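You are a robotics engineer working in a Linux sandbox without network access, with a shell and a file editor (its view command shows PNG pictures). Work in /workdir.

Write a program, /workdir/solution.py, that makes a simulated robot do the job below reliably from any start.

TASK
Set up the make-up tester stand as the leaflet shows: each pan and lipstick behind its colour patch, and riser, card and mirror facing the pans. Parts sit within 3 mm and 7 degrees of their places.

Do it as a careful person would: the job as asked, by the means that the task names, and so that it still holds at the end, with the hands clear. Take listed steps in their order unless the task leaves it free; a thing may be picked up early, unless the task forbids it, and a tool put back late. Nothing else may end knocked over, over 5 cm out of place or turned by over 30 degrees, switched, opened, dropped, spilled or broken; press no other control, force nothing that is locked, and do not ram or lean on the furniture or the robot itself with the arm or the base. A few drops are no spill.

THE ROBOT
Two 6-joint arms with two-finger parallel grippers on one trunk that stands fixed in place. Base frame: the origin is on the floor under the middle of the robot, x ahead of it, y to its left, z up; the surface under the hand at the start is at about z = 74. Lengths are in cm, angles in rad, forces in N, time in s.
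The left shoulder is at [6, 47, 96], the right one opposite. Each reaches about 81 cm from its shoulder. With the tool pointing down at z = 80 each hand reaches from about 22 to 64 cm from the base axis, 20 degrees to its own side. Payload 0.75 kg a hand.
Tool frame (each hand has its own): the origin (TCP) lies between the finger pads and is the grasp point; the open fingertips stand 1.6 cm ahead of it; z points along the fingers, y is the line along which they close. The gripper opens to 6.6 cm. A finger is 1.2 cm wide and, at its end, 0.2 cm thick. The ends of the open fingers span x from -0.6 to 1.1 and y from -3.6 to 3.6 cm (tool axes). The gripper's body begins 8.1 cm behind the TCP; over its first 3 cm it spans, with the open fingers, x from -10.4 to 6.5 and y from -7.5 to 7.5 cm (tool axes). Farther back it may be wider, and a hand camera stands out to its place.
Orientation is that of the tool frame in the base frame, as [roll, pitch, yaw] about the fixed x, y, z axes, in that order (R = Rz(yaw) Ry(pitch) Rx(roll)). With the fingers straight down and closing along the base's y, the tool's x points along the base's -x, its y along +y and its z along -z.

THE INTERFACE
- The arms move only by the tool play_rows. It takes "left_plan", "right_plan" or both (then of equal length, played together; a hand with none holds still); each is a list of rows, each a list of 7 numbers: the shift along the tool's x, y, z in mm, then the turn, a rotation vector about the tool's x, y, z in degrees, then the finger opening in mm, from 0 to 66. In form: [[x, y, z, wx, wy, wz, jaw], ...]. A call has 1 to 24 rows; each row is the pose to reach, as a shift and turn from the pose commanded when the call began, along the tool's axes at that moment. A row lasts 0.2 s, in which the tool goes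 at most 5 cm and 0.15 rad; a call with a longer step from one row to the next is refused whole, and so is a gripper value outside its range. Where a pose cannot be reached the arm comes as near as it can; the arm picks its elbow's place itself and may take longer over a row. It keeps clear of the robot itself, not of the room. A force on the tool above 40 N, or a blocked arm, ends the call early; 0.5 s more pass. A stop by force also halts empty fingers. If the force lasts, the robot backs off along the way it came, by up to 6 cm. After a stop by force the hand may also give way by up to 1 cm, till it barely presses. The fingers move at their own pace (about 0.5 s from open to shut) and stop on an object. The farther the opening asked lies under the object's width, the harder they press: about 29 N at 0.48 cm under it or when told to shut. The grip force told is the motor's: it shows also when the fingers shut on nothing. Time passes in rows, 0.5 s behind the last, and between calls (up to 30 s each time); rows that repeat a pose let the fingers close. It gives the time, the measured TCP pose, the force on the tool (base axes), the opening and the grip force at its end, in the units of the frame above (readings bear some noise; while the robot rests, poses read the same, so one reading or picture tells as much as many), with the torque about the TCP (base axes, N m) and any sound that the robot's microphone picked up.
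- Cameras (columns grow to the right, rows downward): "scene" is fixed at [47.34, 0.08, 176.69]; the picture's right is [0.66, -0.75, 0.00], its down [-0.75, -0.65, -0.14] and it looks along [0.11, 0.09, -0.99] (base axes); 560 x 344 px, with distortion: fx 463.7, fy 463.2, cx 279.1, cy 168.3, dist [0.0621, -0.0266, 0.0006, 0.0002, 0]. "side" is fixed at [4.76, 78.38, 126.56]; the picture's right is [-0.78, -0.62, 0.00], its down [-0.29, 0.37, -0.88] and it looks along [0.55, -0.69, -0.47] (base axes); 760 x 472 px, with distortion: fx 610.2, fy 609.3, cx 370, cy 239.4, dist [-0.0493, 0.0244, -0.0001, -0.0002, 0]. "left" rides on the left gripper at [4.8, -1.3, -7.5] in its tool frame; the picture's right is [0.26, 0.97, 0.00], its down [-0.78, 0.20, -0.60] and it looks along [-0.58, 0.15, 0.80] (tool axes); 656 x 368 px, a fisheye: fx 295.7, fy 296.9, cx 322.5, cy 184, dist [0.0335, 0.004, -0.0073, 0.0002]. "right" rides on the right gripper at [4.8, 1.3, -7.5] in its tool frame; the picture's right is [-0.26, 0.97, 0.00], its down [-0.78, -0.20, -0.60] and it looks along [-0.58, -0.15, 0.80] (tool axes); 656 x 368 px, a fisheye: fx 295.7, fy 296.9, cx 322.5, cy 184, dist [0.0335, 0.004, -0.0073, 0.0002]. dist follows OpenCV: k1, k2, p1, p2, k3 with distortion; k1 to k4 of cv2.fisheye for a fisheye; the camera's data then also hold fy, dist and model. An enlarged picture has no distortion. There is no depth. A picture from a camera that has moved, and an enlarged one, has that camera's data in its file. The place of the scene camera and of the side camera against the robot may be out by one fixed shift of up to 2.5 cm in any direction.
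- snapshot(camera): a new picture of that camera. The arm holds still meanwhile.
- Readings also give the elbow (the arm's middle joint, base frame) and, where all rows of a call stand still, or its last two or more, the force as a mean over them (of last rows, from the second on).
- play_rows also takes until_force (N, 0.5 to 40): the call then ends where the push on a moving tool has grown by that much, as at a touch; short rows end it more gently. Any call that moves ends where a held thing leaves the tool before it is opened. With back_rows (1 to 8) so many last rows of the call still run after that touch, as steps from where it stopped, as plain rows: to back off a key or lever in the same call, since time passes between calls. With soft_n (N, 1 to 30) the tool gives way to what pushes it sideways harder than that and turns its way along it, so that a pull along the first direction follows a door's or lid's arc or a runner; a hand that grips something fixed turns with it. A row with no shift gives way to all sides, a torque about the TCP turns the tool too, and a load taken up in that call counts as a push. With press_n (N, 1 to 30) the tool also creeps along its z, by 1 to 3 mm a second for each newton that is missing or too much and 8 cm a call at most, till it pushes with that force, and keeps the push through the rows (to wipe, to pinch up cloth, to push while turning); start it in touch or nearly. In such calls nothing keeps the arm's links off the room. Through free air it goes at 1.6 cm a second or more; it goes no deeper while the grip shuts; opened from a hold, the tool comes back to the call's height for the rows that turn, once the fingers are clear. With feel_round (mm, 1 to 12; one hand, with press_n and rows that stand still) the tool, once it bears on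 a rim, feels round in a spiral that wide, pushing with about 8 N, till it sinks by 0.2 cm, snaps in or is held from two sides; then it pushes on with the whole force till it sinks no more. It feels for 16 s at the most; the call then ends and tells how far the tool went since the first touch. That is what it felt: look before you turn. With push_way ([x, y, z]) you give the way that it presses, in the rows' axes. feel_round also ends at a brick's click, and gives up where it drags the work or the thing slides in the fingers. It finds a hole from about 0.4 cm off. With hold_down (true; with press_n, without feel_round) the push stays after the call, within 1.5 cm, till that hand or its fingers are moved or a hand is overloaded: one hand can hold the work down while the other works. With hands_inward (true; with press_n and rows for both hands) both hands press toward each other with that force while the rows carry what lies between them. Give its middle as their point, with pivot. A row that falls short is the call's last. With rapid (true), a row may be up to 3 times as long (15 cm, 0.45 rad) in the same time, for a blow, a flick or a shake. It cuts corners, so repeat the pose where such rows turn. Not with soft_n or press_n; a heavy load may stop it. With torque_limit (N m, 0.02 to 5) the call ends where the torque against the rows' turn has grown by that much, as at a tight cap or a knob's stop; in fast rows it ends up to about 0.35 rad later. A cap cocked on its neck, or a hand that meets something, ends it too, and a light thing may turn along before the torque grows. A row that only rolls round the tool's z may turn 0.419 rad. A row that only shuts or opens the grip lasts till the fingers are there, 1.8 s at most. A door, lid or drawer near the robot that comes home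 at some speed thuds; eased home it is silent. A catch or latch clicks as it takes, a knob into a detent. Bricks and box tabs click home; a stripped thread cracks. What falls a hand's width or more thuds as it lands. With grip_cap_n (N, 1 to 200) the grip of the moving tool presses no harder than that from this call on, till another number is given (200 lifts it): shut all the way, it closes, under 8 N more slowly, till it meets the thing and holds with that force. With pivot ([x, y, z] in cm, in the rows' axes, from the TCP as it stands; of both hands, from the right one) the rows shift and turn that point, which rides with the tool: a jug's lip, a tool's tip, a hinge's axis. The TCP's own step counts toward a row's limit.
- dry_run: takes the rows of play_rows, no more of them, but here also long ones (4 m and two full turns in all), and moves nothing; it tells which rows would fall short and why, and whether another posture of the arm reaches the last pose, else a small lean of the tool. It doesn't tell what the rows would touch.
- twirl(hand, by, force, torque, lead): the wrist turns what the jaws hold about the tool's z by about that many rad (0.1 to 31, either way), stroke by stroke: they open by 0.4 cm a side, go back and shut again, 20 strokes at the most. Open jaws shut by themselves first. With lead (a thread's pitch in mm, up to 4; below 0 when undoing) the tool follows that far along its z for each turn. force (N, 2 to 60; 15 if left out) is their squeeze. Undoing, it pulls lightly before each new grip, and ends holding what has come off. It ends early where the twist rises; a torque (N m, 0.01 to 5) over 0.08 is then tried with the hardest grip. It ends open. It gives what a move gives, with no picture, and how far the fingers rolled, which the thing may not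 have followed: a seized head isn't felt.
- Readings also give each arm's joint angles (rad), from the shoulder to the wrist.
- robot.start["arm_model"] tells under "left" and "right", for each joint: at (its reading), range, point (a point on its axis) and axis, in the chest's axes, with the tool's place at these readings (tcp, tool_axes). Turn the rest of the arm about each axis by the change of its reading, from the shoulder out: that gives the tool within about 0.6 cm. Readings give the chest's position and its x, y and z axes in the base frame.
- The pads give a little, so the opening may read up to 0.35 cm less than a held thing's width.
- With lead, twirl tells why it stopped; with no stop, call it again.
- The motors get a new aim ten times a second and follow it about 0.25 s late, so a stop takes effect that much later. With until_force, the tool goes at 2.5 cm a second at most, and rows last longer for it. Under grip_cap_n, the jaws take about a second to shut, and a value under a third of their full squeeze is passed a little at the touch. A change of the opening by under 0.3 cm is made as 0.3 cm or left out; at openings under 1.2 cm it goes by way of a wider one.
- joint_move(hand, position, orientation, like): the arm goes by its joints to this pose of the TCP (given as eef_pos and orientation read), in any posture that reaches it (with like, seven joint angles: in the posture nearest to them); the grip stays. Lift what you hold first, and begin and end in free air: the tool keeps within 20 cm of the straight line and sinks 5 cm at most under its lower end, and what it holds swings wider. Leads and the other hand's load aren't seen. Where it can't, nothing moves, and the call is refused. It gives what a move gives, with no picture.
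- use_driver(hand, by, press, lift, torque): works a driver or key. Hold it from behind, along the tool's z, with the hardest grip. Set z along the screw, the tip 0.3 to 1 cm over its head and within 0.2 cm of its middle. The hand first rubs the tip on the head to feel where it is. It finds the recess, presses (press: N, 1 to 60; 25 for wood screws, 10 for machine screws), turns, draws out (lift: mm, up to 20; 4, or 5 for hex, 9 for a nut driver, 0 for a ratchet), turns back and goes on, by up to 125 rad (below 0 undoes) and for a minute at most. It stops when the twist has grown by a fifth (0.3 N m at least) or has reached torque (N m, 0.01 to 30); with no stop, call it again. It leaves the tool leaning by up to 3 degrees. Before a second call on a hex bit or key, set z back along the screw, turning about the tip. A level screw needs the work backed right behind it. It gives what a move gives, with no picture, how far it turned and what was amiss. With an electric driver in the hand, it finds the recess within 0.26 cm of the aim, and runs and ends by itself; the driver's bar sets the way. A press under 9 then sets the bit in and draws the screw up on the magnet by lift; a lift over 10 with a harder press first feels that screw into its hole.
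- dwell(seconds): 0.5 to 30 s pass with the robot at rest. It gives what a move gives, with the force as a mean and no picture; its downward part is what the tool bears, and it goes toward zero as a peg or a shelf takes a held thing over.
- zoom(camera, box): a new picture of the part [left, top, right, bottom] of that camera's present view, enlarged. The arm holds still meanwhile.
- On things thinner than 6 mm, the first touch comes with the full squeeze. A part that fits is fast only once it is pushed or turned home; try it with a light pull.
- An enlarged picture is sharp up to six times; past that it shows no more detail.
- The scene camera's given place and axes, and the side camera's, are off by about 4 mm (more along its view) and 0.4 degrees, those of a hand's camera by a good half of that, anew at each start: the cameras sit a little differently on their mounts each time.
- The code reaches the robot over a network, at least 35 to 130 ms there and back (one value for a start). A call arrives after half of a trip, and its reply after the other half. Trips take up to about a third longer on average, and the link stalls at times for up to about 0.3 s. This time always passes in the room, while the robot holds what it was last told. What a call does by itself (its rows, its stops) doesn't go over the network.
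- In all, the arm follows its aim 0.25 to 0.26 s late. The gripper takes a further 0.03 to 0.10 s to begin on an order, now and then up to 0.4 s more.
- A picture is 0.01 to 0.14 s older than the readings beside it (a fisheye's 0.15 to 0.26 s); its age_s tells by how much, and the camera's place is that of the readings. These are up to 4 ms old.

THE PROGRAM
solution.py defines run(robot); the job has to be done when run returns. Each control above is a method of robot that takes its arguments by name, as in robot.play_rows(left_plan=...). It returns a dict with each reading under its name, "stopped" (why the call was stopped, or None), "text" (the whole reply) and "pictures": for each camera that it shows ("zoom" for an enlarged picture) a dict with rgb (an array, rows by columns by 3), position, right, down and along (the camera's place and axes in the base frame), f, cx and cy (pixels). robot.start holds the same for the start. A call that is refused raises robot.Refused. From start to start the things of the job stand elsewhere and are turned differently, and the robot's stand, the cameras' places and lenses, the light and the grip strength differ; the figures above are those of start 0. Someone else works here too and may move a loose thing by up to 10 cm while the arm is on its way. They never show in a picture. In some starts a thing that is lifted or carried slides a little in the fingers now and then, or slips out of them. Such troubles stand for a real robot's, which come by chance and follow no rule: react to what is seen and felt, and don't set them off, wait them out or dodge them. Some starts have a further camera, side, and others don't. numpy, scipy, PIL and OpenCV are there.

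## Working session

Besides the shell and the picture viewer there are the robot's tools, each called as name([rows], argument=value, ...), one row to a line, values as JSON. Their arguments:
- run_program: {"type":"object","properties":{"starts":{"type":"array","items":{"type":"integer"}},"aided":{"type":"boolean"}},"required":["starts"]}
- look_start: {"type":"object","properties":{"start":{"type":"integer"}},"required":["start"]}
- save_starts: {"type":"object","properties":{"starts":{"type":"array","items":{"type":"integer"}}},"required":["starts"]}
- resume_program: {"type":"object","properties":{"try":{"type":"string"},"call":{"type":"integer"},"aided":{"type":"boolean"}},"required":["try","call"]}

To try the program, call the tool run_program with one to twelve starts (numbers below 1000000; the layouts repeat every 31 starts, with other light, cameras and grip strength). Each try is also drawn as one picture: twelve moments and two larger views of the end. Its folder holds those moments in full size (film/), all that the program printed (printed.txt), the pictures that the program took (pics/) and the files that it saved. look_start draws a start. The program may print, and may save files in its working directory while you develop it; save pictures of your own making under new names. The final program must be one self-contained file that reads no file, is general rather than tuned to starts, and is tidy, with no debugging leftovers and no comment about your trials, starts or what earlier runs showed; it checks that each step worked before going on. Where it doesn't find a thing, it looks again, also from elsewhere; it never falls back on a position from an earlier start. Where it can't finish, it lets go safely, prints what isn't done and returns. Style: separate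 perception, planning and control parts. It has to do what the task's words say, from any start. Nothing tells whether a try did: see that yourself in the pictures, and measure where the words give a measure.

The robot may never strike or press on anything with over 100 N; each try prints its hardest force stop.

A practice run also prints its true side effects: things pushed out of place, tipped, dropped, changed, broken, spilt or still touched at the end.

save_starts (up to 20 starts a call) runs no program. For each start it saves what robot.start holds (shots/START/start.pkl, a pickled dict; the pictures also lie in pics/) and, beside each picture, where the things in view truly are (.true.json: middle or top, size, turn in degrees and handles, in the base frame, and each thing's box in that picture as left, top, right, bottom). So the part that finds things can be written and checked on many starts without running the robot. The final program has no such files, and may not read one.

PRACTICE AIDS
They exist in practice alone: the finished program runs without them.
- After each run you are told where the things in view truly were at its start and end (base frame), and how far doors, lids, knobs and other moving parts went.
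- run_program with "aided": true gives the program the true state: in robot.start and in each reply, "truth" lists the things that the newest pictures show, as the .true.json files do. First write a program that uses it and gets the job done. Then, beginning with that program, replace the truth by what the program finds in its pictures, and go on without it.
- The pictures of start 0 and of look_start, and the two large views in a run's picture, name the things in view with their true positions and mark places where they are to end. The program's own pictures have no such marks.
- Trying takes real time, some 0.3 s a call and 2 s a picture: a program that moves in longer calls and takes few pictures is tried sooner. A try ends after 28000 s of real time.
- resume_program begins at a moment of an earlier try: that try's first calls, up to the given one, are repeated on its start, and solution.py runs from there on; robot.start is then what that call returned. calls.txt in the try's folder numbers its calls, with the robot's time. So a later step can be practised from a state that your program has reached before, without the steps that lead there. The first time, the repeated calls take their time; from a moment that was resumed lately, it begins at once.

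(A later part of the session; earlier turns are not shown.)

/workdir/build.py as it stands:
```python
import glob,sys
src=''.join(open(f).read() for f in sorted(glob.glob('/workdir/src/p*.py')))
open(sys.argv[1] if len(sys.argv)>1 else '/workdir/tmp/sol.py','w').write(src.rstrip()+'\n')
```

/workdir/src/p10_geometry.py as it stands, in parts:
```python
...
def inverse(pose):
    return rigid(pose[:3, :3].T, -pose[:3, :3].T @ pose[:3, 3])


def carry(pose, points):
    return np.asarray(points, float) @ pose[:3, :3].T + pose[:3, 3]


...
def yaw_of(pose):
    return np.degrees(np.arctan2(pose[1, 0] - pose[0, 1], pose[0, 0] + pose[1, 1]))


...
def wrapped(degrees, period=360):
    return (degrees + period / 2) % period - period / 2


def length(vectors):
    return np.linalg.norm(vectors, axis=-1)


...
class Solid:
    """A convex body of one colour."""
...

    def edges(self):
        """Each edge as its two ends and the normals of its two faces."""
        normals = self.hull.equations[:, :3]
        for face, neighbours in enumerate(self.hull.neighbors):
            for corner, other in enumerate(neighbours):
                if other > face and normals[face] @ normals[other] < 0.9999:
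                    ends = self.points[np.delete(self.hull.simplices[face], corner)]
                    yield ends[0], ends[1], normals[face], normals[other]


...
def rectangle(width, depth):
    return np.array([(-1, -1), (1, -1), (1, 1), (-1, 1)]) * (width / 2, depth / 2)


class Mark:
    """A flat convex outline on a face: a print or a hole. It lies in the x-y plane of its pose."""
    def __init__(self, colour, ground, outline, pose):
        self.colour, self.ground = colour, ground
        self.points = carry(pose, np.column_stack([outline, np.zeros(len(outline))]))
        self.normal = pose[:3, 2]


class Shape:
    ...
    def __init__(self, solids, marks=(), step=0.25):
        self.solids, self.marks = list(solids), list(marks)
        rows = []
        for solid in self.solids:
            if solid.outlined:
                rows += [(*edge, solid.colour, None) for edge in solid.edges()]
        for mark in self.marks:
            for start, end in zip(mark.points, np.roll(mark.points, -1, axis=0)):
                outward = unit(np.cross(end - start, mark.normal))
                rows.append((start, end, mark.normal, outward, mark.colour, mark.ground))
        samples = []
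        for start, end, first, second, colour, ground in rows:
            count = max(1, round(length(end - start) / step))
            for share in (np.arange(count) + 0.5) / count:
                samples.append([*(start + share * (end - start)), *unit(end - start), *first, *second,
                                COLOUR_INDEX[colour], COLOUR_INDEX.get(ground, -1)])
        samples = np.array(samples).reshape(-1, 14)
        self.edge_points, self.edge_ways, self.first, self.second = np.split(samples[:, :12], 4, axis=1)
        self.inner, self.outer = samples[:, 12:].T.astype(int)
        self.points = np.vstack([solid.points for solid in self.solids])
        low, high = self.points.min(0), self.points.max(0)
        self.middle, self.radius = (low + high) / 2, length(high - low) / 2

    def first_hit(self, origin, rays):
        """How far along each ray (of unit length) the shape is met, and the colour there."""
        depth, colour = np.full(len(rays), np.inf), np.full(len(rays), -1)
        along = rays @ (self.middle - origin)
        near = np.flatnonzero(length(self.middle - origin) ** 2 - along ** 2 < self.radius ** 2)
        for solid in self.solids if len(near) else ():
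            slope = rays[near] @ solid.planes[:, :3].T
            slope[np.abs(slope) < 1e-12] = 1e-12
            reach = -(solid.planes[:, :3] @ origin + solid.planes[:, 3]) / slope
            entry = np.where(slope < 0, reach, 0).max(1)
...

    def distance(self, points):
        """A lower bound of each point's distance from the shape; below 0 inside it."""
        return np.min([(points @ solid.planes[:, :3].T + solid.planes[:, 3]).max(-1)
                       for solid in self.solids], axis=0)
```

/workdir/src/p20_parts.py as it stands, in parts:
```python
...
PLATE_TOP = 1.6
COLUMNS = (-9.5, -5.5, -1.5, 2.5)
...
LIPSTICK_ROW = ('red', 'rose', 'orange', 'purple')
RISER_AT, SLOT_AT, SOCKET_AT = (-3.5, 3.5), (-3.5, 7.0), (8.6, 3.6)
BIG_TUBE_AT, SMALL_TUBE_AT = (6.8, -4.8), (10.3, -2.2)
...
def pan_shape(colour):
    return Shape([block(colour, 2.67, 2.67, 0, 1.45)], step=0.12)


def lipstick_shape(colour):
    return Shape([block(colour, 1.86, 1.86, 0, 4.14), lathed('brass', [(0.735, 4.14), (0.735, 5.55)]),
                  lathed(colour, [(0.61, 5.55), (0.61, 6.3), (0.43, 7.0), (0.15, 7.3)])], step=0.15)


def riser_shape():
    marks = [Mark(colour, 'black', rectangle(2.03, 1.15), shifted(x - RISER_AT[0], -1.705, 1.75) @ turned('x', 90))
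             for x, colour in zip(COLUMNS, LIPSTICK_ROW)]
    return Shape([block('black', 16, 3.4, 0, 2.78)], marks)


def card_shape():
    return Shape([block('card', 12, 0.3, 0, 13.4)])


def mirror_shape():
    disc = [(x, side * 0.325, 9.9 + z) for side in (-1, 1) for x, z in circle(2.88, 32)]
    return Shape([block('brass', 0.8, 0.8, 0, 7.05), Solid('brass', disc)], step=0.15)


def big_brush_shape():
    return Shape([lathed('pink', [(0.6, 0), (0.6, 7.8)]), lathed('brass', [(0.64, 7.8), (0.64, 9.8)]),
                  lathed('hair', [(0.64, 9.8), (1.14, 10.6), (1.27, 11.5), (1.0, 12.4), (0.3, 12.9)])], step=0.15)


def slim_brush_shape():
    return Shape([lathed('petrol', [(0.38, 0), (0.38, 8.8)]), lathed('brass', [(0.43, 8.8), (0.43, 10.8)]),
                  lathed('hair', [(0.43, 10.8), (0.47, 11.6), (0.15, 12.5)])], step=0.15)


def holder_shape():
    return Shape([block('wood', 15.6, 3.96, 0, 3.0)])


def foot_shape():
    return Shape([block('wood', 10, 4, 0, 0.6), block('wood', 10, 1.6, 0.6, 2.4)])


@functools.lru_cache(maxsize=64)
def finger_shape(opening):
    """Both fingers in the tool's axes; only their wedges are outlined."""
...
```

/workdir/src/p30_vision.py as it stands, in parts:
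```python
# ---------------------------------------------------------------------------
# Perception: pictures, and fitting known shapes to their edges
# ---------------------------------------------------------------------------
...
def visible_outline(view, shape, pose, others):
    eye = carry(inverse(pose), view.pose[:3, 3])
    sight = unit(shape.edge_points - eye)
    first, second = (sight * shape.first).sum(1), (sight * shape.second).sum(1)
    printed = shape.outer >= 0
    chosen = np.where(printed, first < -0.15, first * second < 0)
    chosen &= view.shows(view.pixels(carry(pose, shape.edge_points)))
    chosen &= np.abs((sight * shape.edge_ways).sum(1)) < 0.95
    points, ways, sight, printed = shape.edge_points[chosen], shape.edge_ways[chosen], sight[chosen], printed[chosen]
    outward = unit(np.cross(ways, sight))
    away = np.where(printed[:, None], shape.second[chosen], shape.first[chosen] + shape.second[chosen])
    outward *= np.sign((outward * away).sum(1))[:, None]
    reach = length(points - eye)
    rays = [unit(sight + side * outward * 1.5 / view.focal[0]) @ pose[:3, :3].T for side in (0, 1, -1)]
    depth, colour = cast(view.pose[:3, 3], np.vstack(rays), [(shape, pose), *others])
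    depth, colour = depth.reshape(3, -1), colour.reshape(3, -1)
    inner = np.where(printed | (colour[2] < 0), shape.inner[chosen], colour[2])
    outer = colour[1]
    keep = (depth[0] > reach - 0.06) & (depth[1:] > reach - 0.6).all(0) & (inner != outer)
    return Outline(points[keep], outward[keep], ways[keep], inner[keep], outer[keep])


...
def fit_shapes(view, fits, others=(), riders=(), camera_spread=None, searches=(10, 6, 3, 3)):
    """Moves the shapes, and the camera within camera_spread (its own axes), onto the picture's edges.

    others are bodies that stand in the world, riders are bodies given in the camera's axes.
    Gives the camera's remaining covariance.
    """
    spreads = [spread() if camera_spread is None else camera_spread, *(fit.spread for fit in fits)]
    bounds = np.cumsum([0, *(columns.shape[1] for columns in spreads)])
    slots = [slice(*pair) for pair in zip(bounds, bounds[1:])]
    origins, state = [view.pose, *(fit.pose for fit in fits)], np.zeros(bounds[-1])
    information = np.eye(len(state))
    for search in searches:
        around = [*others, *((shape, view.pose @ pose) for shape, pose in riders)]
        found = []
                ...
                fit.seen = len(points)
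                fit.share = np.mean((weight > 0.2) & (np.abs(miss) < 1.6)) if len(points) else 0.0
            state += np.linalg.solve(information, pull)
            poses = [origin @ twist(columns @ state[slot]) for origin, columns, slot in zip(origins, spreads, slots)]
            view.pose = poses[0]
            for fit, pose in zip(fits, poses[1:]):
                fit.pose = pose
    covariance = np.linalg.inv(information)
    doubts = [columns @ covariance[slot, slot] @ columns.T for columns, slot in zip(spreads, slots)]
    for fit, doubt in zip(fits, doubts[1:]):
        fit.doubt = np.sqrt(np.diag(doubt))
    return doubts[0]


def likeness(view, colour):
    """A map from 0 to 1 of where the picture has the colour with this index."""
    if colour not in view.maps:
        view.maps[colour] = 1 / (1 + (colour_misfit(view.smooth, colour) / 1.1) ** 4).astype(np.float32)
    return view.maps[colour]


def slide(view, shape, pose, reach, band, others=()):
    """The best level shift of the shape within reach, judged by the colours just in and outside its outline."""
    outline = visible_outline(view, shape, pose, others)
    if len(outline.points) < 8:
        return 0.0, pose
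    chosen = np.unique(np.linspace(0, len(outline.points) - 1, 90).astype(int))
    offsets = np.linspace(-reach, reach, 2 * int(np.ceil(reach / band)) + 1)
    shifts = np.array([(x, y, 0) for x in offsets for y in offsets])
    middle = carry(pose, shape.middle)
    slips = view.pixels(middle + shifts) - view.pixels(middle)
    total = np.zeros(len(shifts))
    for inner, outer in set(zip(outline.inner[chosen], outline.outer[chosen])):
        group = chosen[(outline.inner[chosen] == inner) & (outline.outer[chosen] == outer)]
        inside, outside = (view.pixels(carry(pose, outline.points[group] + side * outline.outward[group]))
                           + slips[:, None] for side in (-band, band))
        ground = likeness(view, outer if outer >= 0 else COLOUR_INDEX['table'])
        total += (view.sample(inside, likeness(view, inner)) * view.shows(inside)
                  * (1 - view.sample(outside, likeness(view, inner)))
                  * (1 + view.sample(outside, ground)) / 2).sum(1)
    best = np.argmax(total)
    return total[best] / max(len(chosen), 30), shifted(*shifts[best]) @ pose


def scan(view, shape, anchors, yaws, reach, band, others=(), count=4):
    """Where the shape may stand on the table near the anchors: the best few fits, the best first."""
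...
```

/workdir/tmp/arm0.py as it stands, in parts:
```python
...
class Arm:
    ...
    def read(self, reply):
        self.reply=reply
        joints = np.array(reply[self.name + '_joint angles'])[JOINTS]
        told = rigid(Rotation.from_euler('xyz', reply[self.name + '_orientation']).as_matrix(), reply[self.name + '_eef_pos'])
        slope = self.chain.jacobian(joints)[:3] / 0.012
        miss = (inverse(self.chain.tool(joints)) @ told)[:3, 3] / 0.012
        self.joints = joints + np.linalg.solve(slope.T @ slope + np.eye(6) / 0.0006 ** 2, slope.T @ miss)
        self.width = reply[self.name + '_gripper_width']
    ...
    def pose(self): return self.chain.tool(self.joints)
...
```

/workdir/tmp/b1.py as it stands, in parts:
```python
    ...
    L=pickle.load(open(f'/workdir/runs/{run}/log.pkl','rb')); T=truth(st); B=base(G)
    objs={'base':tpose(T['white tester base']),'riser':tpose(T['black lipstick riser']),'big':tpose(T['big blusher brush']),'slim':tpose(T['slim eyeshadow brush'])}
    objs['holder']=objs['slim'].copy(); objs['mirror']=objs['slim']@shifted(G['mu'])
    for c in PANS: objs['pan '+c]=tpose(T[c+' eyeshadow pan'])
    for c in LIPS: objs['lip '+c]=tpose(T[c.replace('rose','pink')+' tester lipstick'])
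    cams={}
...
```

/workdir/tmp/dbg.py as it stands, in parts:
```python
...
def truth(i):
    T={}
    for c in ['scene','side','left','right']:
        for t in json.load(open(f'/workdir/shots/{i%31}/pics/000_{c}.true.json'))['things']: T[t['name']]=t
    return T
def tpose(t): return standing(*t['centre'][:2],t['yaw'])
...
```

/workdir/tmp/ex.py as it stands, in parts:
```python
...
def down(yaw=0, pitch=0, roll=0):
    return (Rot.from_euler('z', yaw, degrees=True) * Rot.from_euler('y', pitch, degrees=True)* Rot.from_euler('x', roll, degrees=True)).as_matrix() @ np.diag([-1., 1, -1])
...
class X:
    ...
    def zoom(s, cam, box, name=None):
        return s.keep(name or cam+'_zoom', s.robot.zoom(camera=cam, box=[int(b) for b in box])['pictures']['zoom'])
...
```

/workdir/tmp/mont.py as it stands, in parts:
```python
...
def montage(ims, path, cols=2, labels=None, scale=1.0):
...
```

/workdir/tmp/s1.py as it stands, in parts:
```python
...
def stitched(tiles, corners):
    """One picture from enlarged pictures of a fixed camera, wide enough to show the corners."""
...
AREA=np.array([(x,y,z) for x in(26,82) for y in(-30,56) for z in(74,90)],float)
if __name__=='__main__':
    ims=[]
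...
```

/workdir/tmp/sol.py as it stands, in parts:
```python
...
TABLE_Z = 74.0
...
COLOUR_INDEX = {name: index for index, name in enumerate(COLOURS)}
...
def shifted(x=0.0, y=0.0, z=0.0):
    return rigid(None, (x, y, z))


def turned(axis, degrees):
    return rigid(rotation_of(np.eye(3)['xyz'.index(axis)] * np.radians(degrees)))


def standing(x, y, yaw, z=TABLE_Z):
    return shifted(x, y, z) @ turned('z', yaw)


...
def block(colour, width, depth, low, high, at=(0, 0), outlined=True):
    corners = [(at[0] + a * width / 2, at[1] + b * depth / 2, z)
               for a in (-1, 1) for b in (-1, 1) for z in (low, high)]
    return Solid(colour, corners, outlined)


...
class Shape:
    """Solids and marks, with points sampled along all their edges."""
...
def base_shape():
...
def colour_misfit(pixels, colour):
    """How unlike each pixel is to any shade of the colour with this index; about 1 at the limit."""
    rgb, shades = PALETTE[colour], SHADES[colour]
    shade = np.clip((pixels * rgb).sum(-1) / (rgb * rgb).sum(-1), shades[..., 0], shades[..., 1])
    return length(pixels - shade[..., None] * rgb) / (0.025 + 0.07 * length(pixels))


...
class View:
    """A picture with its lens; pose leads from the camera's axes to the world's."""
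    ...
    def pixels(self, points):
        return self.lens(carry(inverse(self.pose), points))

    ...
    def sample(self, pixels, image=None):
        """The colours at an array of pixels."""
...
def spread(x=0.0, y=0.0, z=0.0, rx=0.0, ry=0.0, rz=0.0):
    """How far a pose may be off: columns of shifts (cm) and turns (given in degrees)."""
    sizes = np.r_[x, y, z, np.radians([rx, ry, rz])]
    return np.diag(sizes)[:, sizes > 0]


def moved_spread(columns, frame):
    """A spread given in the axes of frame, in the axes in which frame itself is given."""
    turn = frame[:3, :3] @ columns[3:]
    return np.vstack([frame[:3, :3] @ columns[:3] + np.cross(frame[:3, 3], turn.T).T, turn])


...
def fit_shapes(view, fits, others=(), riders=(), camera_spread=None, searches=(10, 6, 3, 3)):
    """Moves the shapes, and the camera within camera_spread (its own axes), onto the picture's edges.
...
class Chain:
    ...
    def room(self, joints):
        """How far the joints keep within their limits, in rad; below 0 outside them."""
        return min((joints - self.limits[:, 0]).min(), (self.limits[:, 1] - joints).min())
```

View /workdir/tmp/m.png

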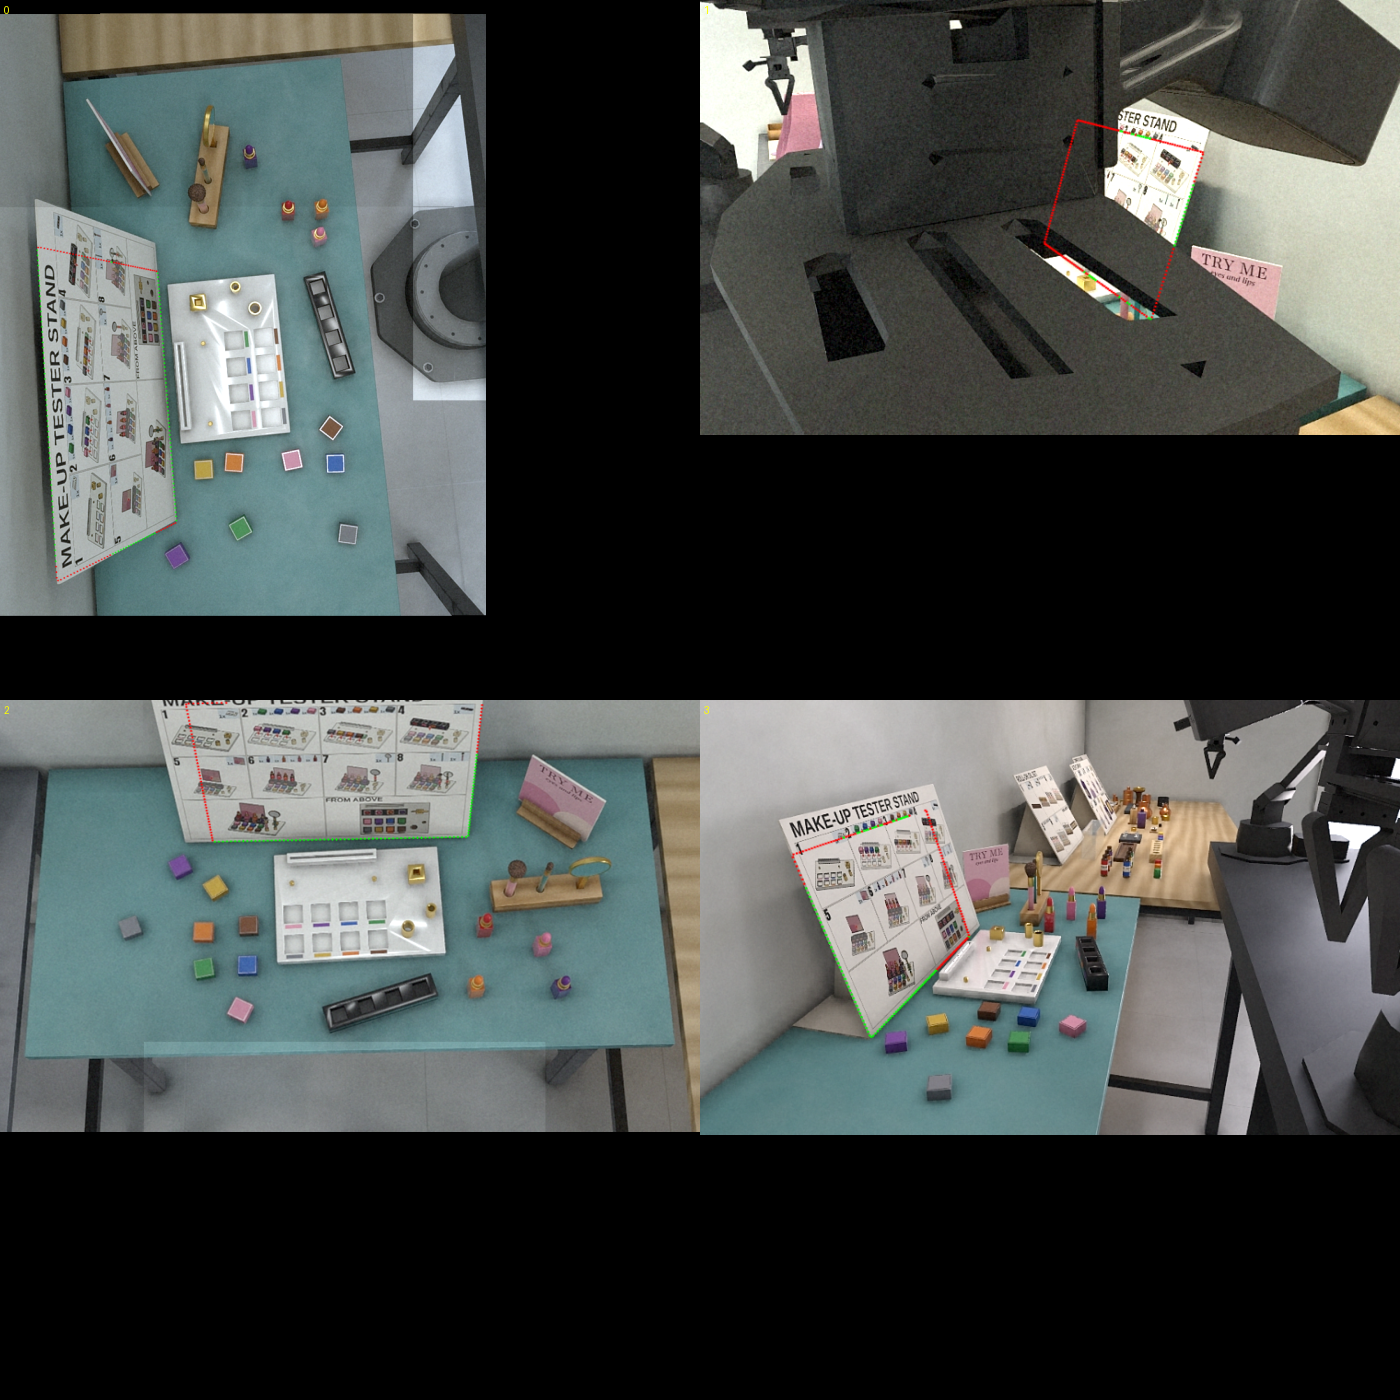

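```bash
cd /workdir/tmp && cat > s3.py <<'EOF'
from s1 import *
V=[]
for st in(25,22,16,29,7):
    P,S=pickle.load(open(f'/workdir/runs/012_start{st}/log.pkl','rb')); T=truth(st); bp=tpose(T['white tester base'])
    for nm,v in(('scene',View(stitched(P[1:],AREA))),('side',View(S))):
        if nm=='side' and st not in(25,16): continue
        best=None; p0=v.pose
        for dx in(-1.5,0,1.5):
          for dy in(-1.5,0,1.5):
            v.pose=shifted(dx,dy,0)@p0; f=Fit(base_shape(),bp); fit_shapes(v,[f],camera_spread=spread(1.5,1.5,1.5,.3,.3,.3),searches=(16,10,6,3,3))
            if best is None or f.share>best[0]: best=(f.share,v.pose)
        v.pose=best[1]; V.append((v,bp))
for W,H,l in[(W,H,l) for W in(41.5,42,42.5) for H in(30.5,31.5,32.5) for l in(15,17,19)]:
    sh=Shape([block('white',W,.3,0,H,(0,.15))],step=.8); R=[]
    for v,bp in V:
        f=Fit(sh,standing(bp[0,3]+10.5,bp[1,3]+2.5,-90)@turned('x',-l),spread(2,2,0,0,0,0)); f.spread=moved_spread(spread(2,2,rz=2),turned('x',l)); fit_shapes(v,[f],searches=(30,16,10,6,3,3)); R.append(f)
    if np.mean([f.share for f in R])>.42: print(W,H,l,np.mean([f.share for f in R]).round(2),[ (f.pose[:2,3]-bp[:2,3]).round(1).tolist() for f,(v,bp) in zip(R,V)])
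EOF
python3 s3.py
```

```text
41.5 30.5 15 0.46 [[12.0, 2.3], [12.2, 3.0], [10.2, 1.7], [10.7, 4.3], [10.7, 4.7], [10.3, 4.9], [11.2, 3.9]]
41.5 30.5 17 0.45 [[12.0, 2.3], [12.2, 2.6], [9.3, 2.4], [10.7, 4.2], [10.7, 4.2], [9.9, 4.8], [10.5, 3.6]]
41.5 31.5 15 0.49 [[12.0, 2.3], [12.2, 3.0], [9.6, 2.0], [10.7, 4.3], [10.7, 4.7], [10.3, 4.9], [10.9, 3.5]]
41.5 31.5 17 0.48 [[12.0, 2.3], [12.2, 2.6], [8.7, 2.2], [10.7, 4.2], [10.7, 4.2], [9.3, 5.1], [9.9, 3.5]]
41.5 32.5 15 0.47 [[12.0, 2.3], [12.2, 3.0], [9.1, 2.2], [10.7, 4.3], [10.7, 4.7], [9.7, 5.1], [10.3, 3.4]]
41.5 32.5 17 0.44 [[12.0, 2.3], [12.2, 2.6], [10.0, 1.5], [10.7, 4.2], [10.7, 4.2], [10.3, 4.6], [9.3, 2.6]]
42 30.5 15 0.55 [[12.0, 2.6], [12.2, 2.6], [10.0, 2.1], [10.7, 4.6], [10.9, 4.5], [10.3, 5.1], [11.3, 3.8]]
42 30.5 17 0.52 [[12.0, 2.5], [12.2, 2.3], [9.3, 2.2], [10.7, 4.5], [10.8, 4.0], [9.9, 5.1], [10.5, 3.8]]
42 31.5 15 0.59 [[12.0, 2.6], [12.2, 2.6], [9.7, 2.2], [10.7, 4.6], [10.9, 4.5], [10.3, 5.1], [10.9, 3.8]]
42 31.5 17 0.47 [[12.0, 2.5], [12.2, 2.3], [8.7, 1.9], [10.7, 4.5], [10.8, 4.0], [10.0, 4.8], [9.9, 3.1]]
42 32.5 15 0.52 [[12.0, 2.6], [12.2, 2.6], [10.0, 2.1], [10.7, 4.6], [10.9, 4.5], [10.3, 5.1], [10.6, 3.8]]
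42 32.5 17 0.49 [[12.0, 2.5], [12.2, 2.3], [10.0, 2.4], [10.7, 4.5], [10.8, 4.0], [10.3, 4.9], [9.3, 2.4]]
42.5 30.5 15 0.5 [[12.0, 2.8], [12.2, 2.4], [10.2, 2.2], [10.7, 4.3], [10.9, 4.3], [10.8, 5.2], [11.4, 4.1]]
42.5 30.5 17 0.5 [[12.0, 2.8], [12.2, 2.1], [9.7, 1.8], [10.8, 4.7], [10.9, 3.7], [10.3, 5.1], [10.5, 3.5]]
42.5 30.5 19 0.46 [[12.0, 2.8], [12.2, 1.9], [10.0, 2.2], [10.8, 4.6], [10.9, 3.2], [10.3, 5.2], [9.6, 3.0]]
42.5 31.5 15 0.52 [[12.0, 2.8], [12.2, 2.4], [10.0, 2.3], [10.7, 4.3], [10.9, 4.3], [10.3, 5.4], [10.9, 3.6]]
42.5 31.5 17 0.52 [[12.0, 2.8], [12.2, 2.1], [10.0, 2.2], [10.8, 4.7], [10.9, 3.7], [10.3, 5.1], [9.9, 2.8]]
42.5 31.5 19 0.45 [[12.0, 2.8], [12.2, 1.9], [10.0, 2.2], [10.8, 4.6], [10.9, 3.2], [10.3, 5.2], [11.1, 3.8]]
42.5 32.5 15 0.46 [[12.0, 2.8], [12.2, 2.4], [10.0, 2.3], [10.7, 4.3], [10.9, 4.3], [10.3, 5.4], [10.3, 2.5]]
42.5 32.5 17 0.51 [[12.0, 2.8], [12.2, 2.1], [10.0, 2.2], [10.8, 4.7], [10.9, 3.7], [10.3, 5.1], [9.3, 2.3]]
42.5 32.5 19 0.46 [[12.0, 2.8], [12.2, 1.9], [10.0, 2.3], [10.8, 4.6], [10.9, 3.2], [10.3, 5.2], [11.1, 4.3]]
```

```bash
cd /workdir
cd tmp && cat > s4.py <<'EOF'
from s1 import *
ims=[]
for st in(25,22,16,29,7,12):
    P,S=pickle.load(open(f'/workdir/runs/012_start{st}/log.pkl','rb')); T=truth(st); bp=tpose(T['white tester base'])
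    v=View(stitched(P[1:],AREA)); best=None; p0=v.pose
    for dx in(-1.5,0,1.5):
      for dy in(-1.5,0,1.5):
        v.pose=shifted(dx,dy,0)@p0; f=Fit(base_shape(),bp); fit_shapes(v,[f],camera_spread=spread(1.5,1.5,1.5,.3,.3,.3),searches=(16,10,6,3,3))
        if best is None or f.share>best[0]: best=(f.share,v.pose)
    v.pose=best[1]
    X,Y=np.meshgrid(np.arange(30,-25,-.2)+bp[0,3],np.arange(50,-55,-.2)+bp[1,3],indexing='ij')
    im=v.sample(v.pixels(np.dstack([X,Y,X*0+74])),v.image); t=colour_misfit(im,COLOUR_INDEX['table'])<1
    n,l,s,_=cv2.connectedComponentsWithStats(cv2.morphologyEx(t.astype(np.uint8),cv2.MORPH_OPEN,np.ones((5,5)))); m=l==1+np.argmax(s[1:,4])
    print(st,bp[:2,3],np.percentile(X[m],[.2,99.8])-bp[0,3],np.percentile(Y[m],[.2,99.8])-bp[1,3])
    ims.append(np.uint8(255*np.clip(im/1.25,0,1)**.8))
montage(ims,'m.png',3)
EOF
python3 s4.py
```

```text
25 [49.5 12.2] [-19.8  25. ] [-44.6  47.4]
22 [57.  13.8] [-22.   22.6] [-46.2  39.4]
16 [56.2 11.5] [-21.6  23.4] [-43.8  47.6]
29 [56.2 14.2] [-21.2  23.4] [-46.6  44.2]
7 [50.8 12. ] [-24.2  29.6] [-44.6  49.6]
12 [50.1 14.3] [-22.8  24.4] [-46.4  44.2]
```

View /workdir/tmp/m.png

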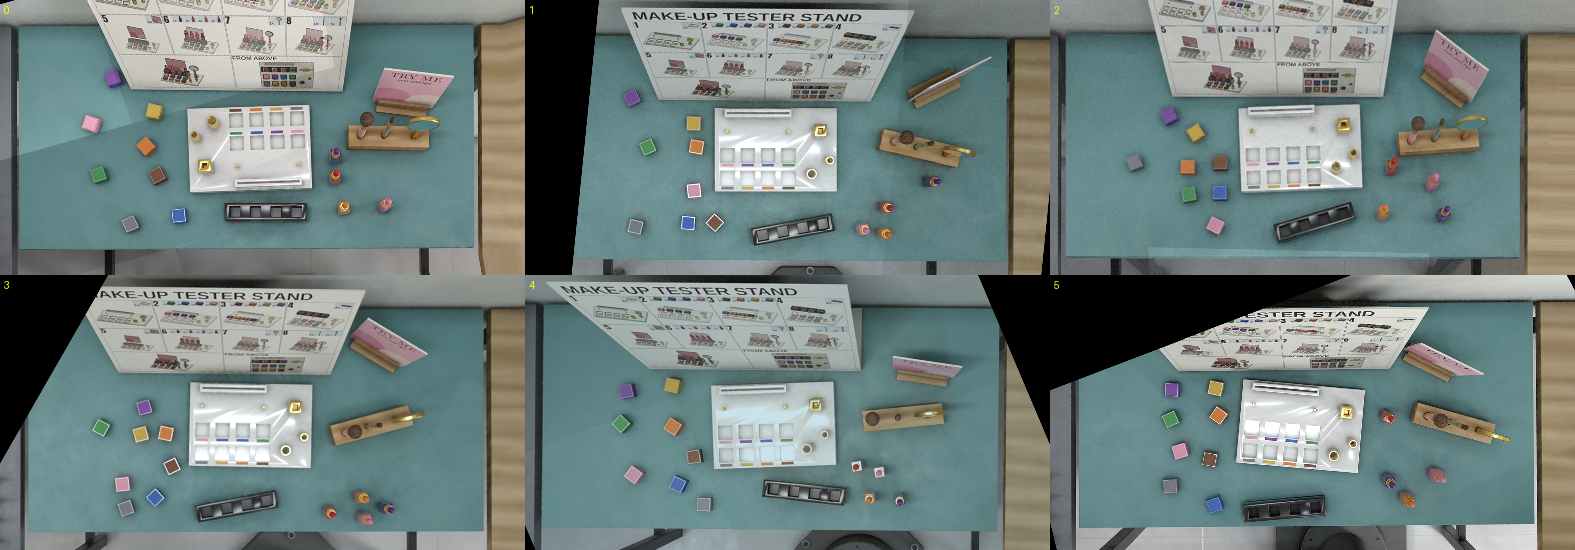

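```bash
cd /workdir && python3 - <<'EOF'
import re
p='src/p10_geometry.py'; s=open(p).read()
s=s.replace('''    def edges(self):
        """Each edge''','''    def moved(self, pose):
        return Solid(self.colour, carry(pose, self.points), self.outlined)

    def edges(self):
        """Each edge''')
s=s.replace('''        self.normal = pose[:3, 2]

''','''        self.outline, self.pose, self.normal = outline, pose, pose[:3, 2]

    def moved(self, pose):
        return Mark(self.colour, self.ground, self.outline, pose @ self.pose)

''')
s=s.replace('''        self.middle, self.radius = (low + high) / 2, length(high - low) / 2
''','''        self.middle, self.radius = (low + high) / 2, length(high - low) / 2
        self.planes = np.vstack([solid.planes for solid in self.solids])
        self.first_planes = np.cumsum([0, *(len(solid.planes) for solid in self.solids[:-1])])

    @functools.cached_property
    def probes(self):
        """The corners, and points about half a centimetre apart along all edges."""
        points = np.vstack([self.points, *(np.linspace(start, end, int(length(end - start) / 0.5) + 2)
                                           for solid in self.solids for start, end, _, _ in solid.edges())])
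        return points[np.unique(np.round(points / 0.3), axis=0, return_index=True)[1]]
''')
s=s[:s.index('    def distance(self, points)')]+'''    def distance(self, points):
        """A lower bound of the least distance of the points from the shape; below 0 if one is inside."""
        heights = self.planes[:, :3] @ points.T + self.planes[:, 3:]
        return np.maximum.reduceat(heights, self.first_planes).min()


def gap_between(shape, pose, other, other_pose, within=3.0):
    """About the gap between two bodies, as far as it is less than within."""
    relative = inverse(other_pose) @ pose
    middle = carry(relative, shape.middle[None])
    if length(middle[0] - other.middle) > shape.radius + other.radius + within \\
            or other.distance(middle) > shape.radius + within:
        return within
    gap = min(within, other.distance(carry(relative, shape.probes)))
    if gap < other.radius:
        gap = min(gap, shape.distance(carry(inverse(relative), other.probes)))
    return gap


'''
open(p,'w').write(s)

p='src/p30_vision.py'; s=open(p).read()
s=s.replace('''    Gives the camera's remaining covariance.
''','''    Gives how far the camera went along the columns of camera_spread, and the covariance of that.
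''')
s=s.replace('''    doubts = [columns @ covariance[slot, slot] @ columns.T for columns, slot in zip(spreads, slots)]
    for fit, doubt in zip(fits, doubts[1:]):
        fit.doubt = np.sqrt(np.diag(doubt))
    return doubts[0]
''','''    for fit, slot in zip(fits, slots[1:]):
        fit.doubt = np.sqrt(np.diag(fit.spread @ covariance[slot, slot] @ fit.spread.T))
    return state[slots[0]], covariance[slots[0], slots[0]]
''')
s=s.replace('''    keep = (depth[0] > reach - 0.06)''','''    keep = (depth[0] > reach - 0.06)''')
s=s.replace('''        ground = likeness(view, outer if outer >= 0 else COLOUR_INDEX['table'])''','''        ground = likeness(view, outer if outer >= 0 else COLOUR_INDEX['table'])''')
s+='''
def stitched(whole, tiles):
    """One picture from enlarged pictures of a fixed camera, each exposed like the one that shows the whole."""
    focal = max(tile['f'] for tile in tiles)
    scale = focal / whole['f']
    centre, size = scale * np.array([whole['cx'], whole['cy']]), (scale * np.array(whole['rgb'].shape[1::-1])).astype(int)

    def warped(picture, image):
        factor = focal / picture['f']
        shift = centre - factor * np.array([picture['cx'], picture['cy']])
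        return cv2.warpAffine(image, np.column_stack([factor * np.eye(2), shift]), size)

    rgb = warped(whole, whole['rgb'].astype(np.float32))
    for tile in tiles:
        covered = warped(tile, np.pad(np.ones(np.subtract(tile['rgb'].shape[:2], 6), np.uint8), 3)) > 0
        if covered.any():
            pixels = warped(tile, tile['rgb'].astype(np.float32))[covered]
            rgb[covered] = pixels * np.median(rgb[covered][::7] / (pixels[::7] + 0.5), axis=0)
    return {**whole, 'rgb': rgb, 'f': focal, 'fy': focal, 'cx': centre[0], 'cy': centre[1]}


'''
open(p,'w').write(s)

p='src/p20_parts.py'; s=open(p).read()
s=s.replace('''@functools.lru_cache(maxsize=64)
def finger_shape''','''def leaflet_shape():
    return Shape([block('white', 42, 0.3, 0, 31.2, (0, 0.15)).moved(turned('x', -15))], step=0.6)


TABLE = (Shape([block('table', 200, 200, -3, 0, outlined=False)]), shifted(50, 0, TABLE_Z))
WALL = Shape([block('white', 120, 2, 0, 60, (0, 14.5), False)])
TRUNK = (Shape([block('black', 34, 130, 0, 11, outlined=False)]), shifted(2, 0, TABLE_Z))
FOREARM = Shape([block('black', 5.5, 5.5, -26, 2.5, outlined=False)])
FINGERTIP = np.array([0.38, 0.0, 1.7])


@functools.lru_cache(maxsize=2)
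def palm_shape(side):
    """The gripper without its fingers, in the tool's axes; side is the sign of the camera's y."""
    return Shape([block('black', 5.4, 15, -11, -8.1, (0.15, 0), False),
                  block('black', 2.8, 2.8, -9.7, -6.9, (5.3, 1.4 * side), False),
                  block('black', 5.6, 6, -14, -8.1, (-7.8, 0), False),
                  block('black', 10, 6, -14, -10, (-2, 0), False), block('black', 6, 6, -22, -11, outlined=False)])


@functools.lru_cache(maxsize=64)
def finger_shape''')
open(p,'w').write(s)
EOF
cat > src/p25_things.py <<'EOF'
class Thing:
    """Something in the room. It lies at offset from its parent: another thing, an arm, or None for the world."""

    def __init__(self, name, shape, period=360, parent=None, offset=None):
        self.name, self.shape, self.period = name, shape, period
        self.parent, self.offset = parent, offset

    @property
    def pose(self):
        if self.parent is None:
            return self.offset
        return None if self.parent.pose is None else self.parent.pose @ self.offset

    def put(self, pose, parent=None):
        self.parent, self.offset = parent, pose if parent is None else inverse(parent.pose) @ pose

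    @property
    def turns(self):
        """The turns after which it looks the same."""
        return [turned('z', yaw) for yaw in range(0, 360, self.period)]


@dataclass(eq=False)
class Grasp:
    """A pose of the tool in a part's axes, and the part's width there."""
    pose: np.ndarray
    width: float
    cost: float


def grasp_at(tip, heading, tilt, width, cost):
    """The fingertips at tip, closing across heading and pointing along it by tilt from straight down."""
    pose = shifted(*tip) @ turned('z', heading) @ turned('y', 180 - tilt) @ shifted(*-FINGERTIP)
    return Grasp(pose, width, cost)


def low_grasps(height, width, tilts, best_tilt, headings=(0,)):
    """Grasps on a part's upright axis with the fingers' lowest corner at height."""
    return [grasp_at((0, 0, height + 0.5 * abs(math.sin(math.radians(tilt)))), heading, tilt, width,
                     abs(tilt - best_tilt) / 40 + 0.5 * (tilt < 0)) for heading in headings for tilt in tilts]


def card_grasps():
    return [grasp_at((x, 0, z), heading, tilt, 0.3, abs(x) / 12 + (11.5 - z) / 10 + abs(tilt) / 120)
            for x in (-4.5, -2.5, 0, 2.5, 4.5) for z in (11.5, 9) for heading in (0, 180) for tilt in range(-90, 91, 15)]


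def mirror_grasps():
    on_stem = [grasp_at((0, 0, z), heading, tilt, 0.8, abs(tilt - 45) / 60 + abs(z - 5) / 5)
               for z in (4, 5, 6) for heading in (0, 90, 180, 270) for tilt in (-75, -60, -45, *range(35, 90, 7))]
    on_disc = [grasp_at(carry(turned('z', heading) @ turned('y', -tilt), (0, 0, 0.8)) + (0, 0, 9.9), heading, tilt,
                        0.65, 0.5 + abs(tilt) / 120) for heading in (0, 180) for tilt in range(-90, 91, 15)]
    return on_stem + on_disc


def brush_grasps(width):
    return [grasp_at((0, 0, z), 0, tilt, width, abs(tilt - 40) / 60 + abs(z - 5) / 6 + 0.5 * (tilt < 0))
            for z in (4, 5, 6, 7.3) for tilt in (-60, -45, *range(30, 80, 6))]


class Part(Thing):
    """A thing that belongs at seat in its host's axes, sunk in by depth."""

    def __init__(self, name, shape, period, host, seat, depth, grasps, stand=None, stand_seat=None):
        super().__init__(name, shape, period, stand, stand_seat)
        self.host, self.seat, self.depth, self.grasps = host, seat, depth, grasps
        self.stands_alone = stand is None

    @property
    def goal(self):
        return self.host.pose @ self.seat

    @property
    def seated(self):
        return self.parent is self.host


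class Scene:
    """All things of the job, with the parts in the leaflet's order."""

    def __init__(self):
        base, holder, foot = Thing('base', base_shape()), Thing('holder', holder_shape()), Thing('foot', foot_shape())
        pans = [Part(f'{colour} pan', pan_shape(colour), 90, base, shifted(x, y, PLATE_TOP - 0.5), 0.5,
                     low_grasps(0.62, 2.67, range(-25, 41, 5), 15))
                for y, colours in PAN_ROWS for x, colour in reversed(list(zip(COLUMNS, colours)))]
        riser = Part('riser', riser_shape(), 360, base, shifted(*RISER_AT, PLATE_TOP), 0.8,
                     low_grasps(1.0, 3.4, range(-45, 46, 5), 10, (0, 180)))
        card = Part('card', card_shape(), 360, base, shifted(*SLOT_AT, PLATE_TOP), 1.4, card_grasps(),
                    foot, shifted(0, 0, 0.6))
        lipsticks = [Part(f'{colour} lipstick', lipstick_shape(colour), 90, riser, shifted(x - RISER_AT[0], 0, 0.78), 2.0,
                          low_grasps(2.5, 1.86, range(-40, 61, 5), 25))
                     for x, colour in reversed(list(zip(COLUMNS, LIPSTICK_ROW)))]
        mirror = Part('mirror', mirror_shape(), 360, base, shifted(*SOCKET_AT, PLATE_TOP), 1.97, mirror_grasps(),
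                      holder, shifted(4.7, 0, 0.4))
        brushes = [Part('big brush', big_brush_shape(), 18, base, shifted(*BIG_TUBE_AT, PLATE_TOP), 2.6,
                        brush_grasps(1.2), holder, shifted(-5.5, 0, 0.4)),
                   Part('slim brush', slim_brush_shape(), 18, base, shifted(*SMALL_TUBE_AT, PLATE_TOP), 2.6,
                        brush_grasps(0.76), holder, shifted(-1.0, 0, 0.4))]
        self.base, self.riser, self.leaflet = base, riser, Thing('leaflet', leaflet_shape())
        self.parts = [*pans, riser, card, *lipsticks, mirror, *brushes]
        self.things = [base, self.leaflet, holder, foot, riser, *lipsticks, *pans, card, mirror, *brushes]

    def load(self, thing):
        """All things that sit in this one."""
        return [one for child in self.things if child.parent is thing for one in (child, *self.load(child))]

    def assembly(self, thing):
        """The shape of a thing together with all that sits in it."""
        solids, marks = list(thing.shape.solids), list(thing.shape.marks)
        for child in self.things:
            if child.parent is thing:
                inner = self.assembly(child)
                solids += [solid.moved(child.offset) for solid in inner.solids]
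                marks += [mark.moved(child.offset) for mark in inner.marks]
        return thing.shape if len(solids) == len(thing.shape.solids) else Shape(solids, marks)

    def standing(self, without=()):
        """The things whose place is known and that no hand holds."""
        return [thing for thing in self.things if thing not in without and thing.pose is not None
                and isinstance(thing.parent, (Thing, type(None)))]

    def bodies(self, without=()):
        return [(thing.shape, thing.pose) for thing in self.standing(without)]


EOF
cat > src/p35_survey.py <<'EOF'
WORK_AREA = np.array([(x, y, z) for x in (28, 78) for y in (-28, 52) for z in (TABLE_Z, TABLE_Z + 8)])


def overview(robot):
    """The work area in one fine picture of the scene camera."""
    plain = View(robot.start['pictures']['scene'])
    corners = plain.pixels(WORK_AREA).astype(np.float32)
    low, high = np.maximum(corners.min(0), 0), np.minimum(corners.max(0), plain.size)
    distance = length(WORK_AREA.mean(0) - plain.pose[:3, 3])
    tile = plain.size / np.clip(distance / plain.focal[0] / 0.085, 2, 5)
    counts = np.ceil((high - low) / (0.94 * tile)).astype(int)
    boxes = [(*low, *high)]
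    for left, top in itertools.product(*(np.linspace(low[i], max(high[i] - tile[i], 0), counts[i]) for i in (0, 1))):
        outline = (rectangle(*tile) + tile / 2 + (left, top)).astype(np.float32)
        if cv2.intersectConvexConvex(outline, cv2.convexHull(corners))[0] > 0.06 * tile.prod():
            boxes.append((left, top, left + tile[0], top + tile[1]))
    whole, *tiles = (robot.zoom(camera='scene', box=[int(edge) for edge in box])['pictures']['zoom'] for box in boxes)
    return View(stitched(whole, tiles))


def search(view, scene, thing, area=WORK_AREA):
    """The best fit of a thing standing anywhere on the table that the view shows, or None."""
    shape, others = scene.assembly(thing), scene.bodies([thing, *scene.load(thing)])
    size = length(thing.shape.points[:, :2]).max()
    reach, band = (2.0, 0.25) if size < 3 else (3.0, 0.45) if size < 12 else (5.0, 0.8)
    low, high = area[:, :2].min(0), area[:, :2].max(0)
    anchors = [point for point in itertools.product(*(np.arange(low[i] + reach, high[i] + reach, 2 * reach) for i in (0, 1)))]
    step = 30 if size < 3 else 10
    yaws = range(0, thing.period, step) if thing is not scene.leaflet else (-90,)
    for fit in scan(view, shape, anchors, yaws, reach, band, [TABLE, *others], count=6):
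        if fit.share > 0.45 and fit.seen > 15 and all(gap_between(shape, fit.pose, *body) > -0.5 for body in others):
            return fit
    return None


def survey_table(view, scene):
    """Finds all things whose place is not known in a view from the scene camera, and aligns that camera."""
    free = moved_spread(spread(z=1.5, rx=0.3, ry=0.3), inverse(view.pose) @ shifted(*WORK_AREA.mean(0)))
    for thing in scene.things:
        if thing.pose is None and thing.parent is None:
            fit = search(view, scene, thing)
            if fit:
                if thing is scene.base:
                    fit_shapes(view, [fit], [TABLE], camera_spread=free)
                thing.put(fit.pose)


EOF
python3 build.py && cat > tmp/s5.py <<'EOF'
from dbg import *
import time,sol
NAMES={'base':'white tester base','riser':'black lipstick riser','big brush':'big blusher brush','slim brush':'slim eyeshadow brush'}
def tname(n): return NAMES.get(n) or n.replace('rose','pink').replace(' pan',' eyeshadow pan').replace(' lipstick',' tester lipstick')
class R:
    def __init__(s,P): s.P=P
def mosaic(st):
    P,S=pickle.load(open(f'/workdir/runs/012_start{st}/log.pkl','rb')); p=P[0]
    whole={k:v for k,v in p.items() if k not in('dist','model','fy')}
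    K=np.array([[p['f'],0,p['cx']],[0,p['fy'],p['cy']],[0,0,1]]); K2=K.copy(); K2[1,1]=p['f']
    whole['rgb']=cv2.undistort(p['rgb'],K,p['dist'],None,K2)
    return View(stitched(whole,P[1:]))
if __name__=='__main__':
  old=sol.scan
  def spy(*a,**k):
    t=time.time(); r=old(*a,**k); spy.last=([round(float(f.share),2) for f in r[:3]],round(time.time()-t,1)); LOG.append(spy.last); return r
  sol.scan=spy
  for st in map(int,sys.argv[1:]):
    v=mosaic(st); sc=Scene(); LOG=[]; t=time.time(); survey_table(v,sc); T=truth(st); print(st,round(time.time()-t,1))
    d=sc.base.pose[:2,3]-T[NAMES['base']]['centre'][:2]
    for th,l in zip(sc.things,LOG):
        t=T.get(tname(th.name))
        print('  ',th.name,l,'MISSING' if th.pose is None else ((th.pose[:2,3]-d-t['centre'][:2]).round(1),round(wrapped(yaw_of(th.pose)-t['yaw'],th.period))) if t else (th.pose[:2,3].round(1),round(yaw_of(th.pose))))
EOF
cd tmp && python3 s5.py 25 7
```

```text
25 57.2
   base ([0.96, 0.94, 0.4], 18.2) (array([0., 0.]), 0)
   leaflet ([0.55, 0.55, 0.38], 0.3) (array([59.7, 14.1]), -91)
   holder ([0.74, 0.48, 0.43], 17.8) (array([ 49.5, -15.6]), -91)
   foot ([0.92, 0.92, 0.35], 7.7) (array([ 57. , -18.8]), -97)
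   riser ([0.99, 0.99, 0.53], 6.5) (array([-0. , -0.1]), 180)
   purple lipstick ([0.61, 0.54, 0.46], 0.3) (array([-0., -0.]), 0)
   orange lipstick ([0.8, 0.5, 0.46], 0.4) (array([6. , 1.7]), 19)
   rose lipstick ([0.91, 0.67, 0.57], 0.6) (array([ 0.1, -0.1]), -1)
   red lipstick ([0.5, 0.53, 0.4], 0.1) (array([-0. , -0.2]), -4)
   green pan ([0.88, 0.88, 0.45], 0.2) (array([-0.1,  0.1]), 0)
   blue pan ([0.73, 0.69, 0.63], 0.2) (array([-0.4, -0.3]), -2)
   purple pan ([0.94, 0.94, 0.31], 0.3) (array([-0.2,  0. ]), 0)
   pink pan ([1.0, 1.0, 0.73], 0.6) (array([-0.1,  0.1]), 0)
   brown pan ([1.0, 1.0, 0.89], 0.6) (array([-0.1,  0. ]), 1)
   orange pan ([0.94, 0.94, 0.67], 0.5) (array([-0.1,  0. ]), 0)
   gold pan ([1.0, 0.98, 0.97], 0.6) (array([-0.1,  0.1]), 0)
   grey pan ([0.79, 0.5, 0.44], 2.0) (array([-0.2, -0. ]), 1)
7 61.9
   base ([0.77, 0.39, 0.26], 25.6) (array([0., 0.]), 0)
   leaflet ([0.88, 0.5, 0.34], 0.4) (array([61.3, 16.2]), -90)
   holder ([0.88, 0.54, 0.37], 11.7) (array([ 52. , -13.2]), -84)
   foot ([0.99, 0.99, 0.72], 6.7) (array([ 61. , -17.1]), 82)
   riser ([0.96, 0.96, 0.9], 10.6) (array([-0.1,  0. ]), 180)
   purple lipstick ([0.56, 0.36, 0.31], 0.4) (array([-0.1,  0.4]), -24)
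   orange lipstick ([0.3, 0.16, 0.15], 0.3) MISSING
   rose lipstick ([0.56, 0.47, 0.36], 0.3) (array([21.6, 36.4]), -42)
   red lipstick ([0.33, 0.32], 0.1) MISSING
   green pan ([0.7, 0.55, 0.31], 0.3) (array([0.2, 0.1]), 4)
   blue pan ([0.69, 0.65, 0.36], 0.2) (array([ 0.2, -0.1]), 2)
   purple pan ([0.95, 0.95, 0.37], 0.3) (array([0.1, 0.1]), 0)
   pink pan ([0.94, 0.94, 0.91], 0.6) (array([0.1, 0.1]), 0)
   brown pan ([0.87, 0.0, 0.0], 0.6) (array([5.9, 4.2]), -41)
   orange pan ([0.73, 0.31, 0.27], 0.2) (array([0.1, 0. ]), 1)
   gold pan ([0.92, 0.92, 0.41], 0.5) (array([0. , 0.1]), -1)
   grey pan ([0.84, 0.78, 0.6], 2.7) (array([9.4, 2.2]), 10)
```

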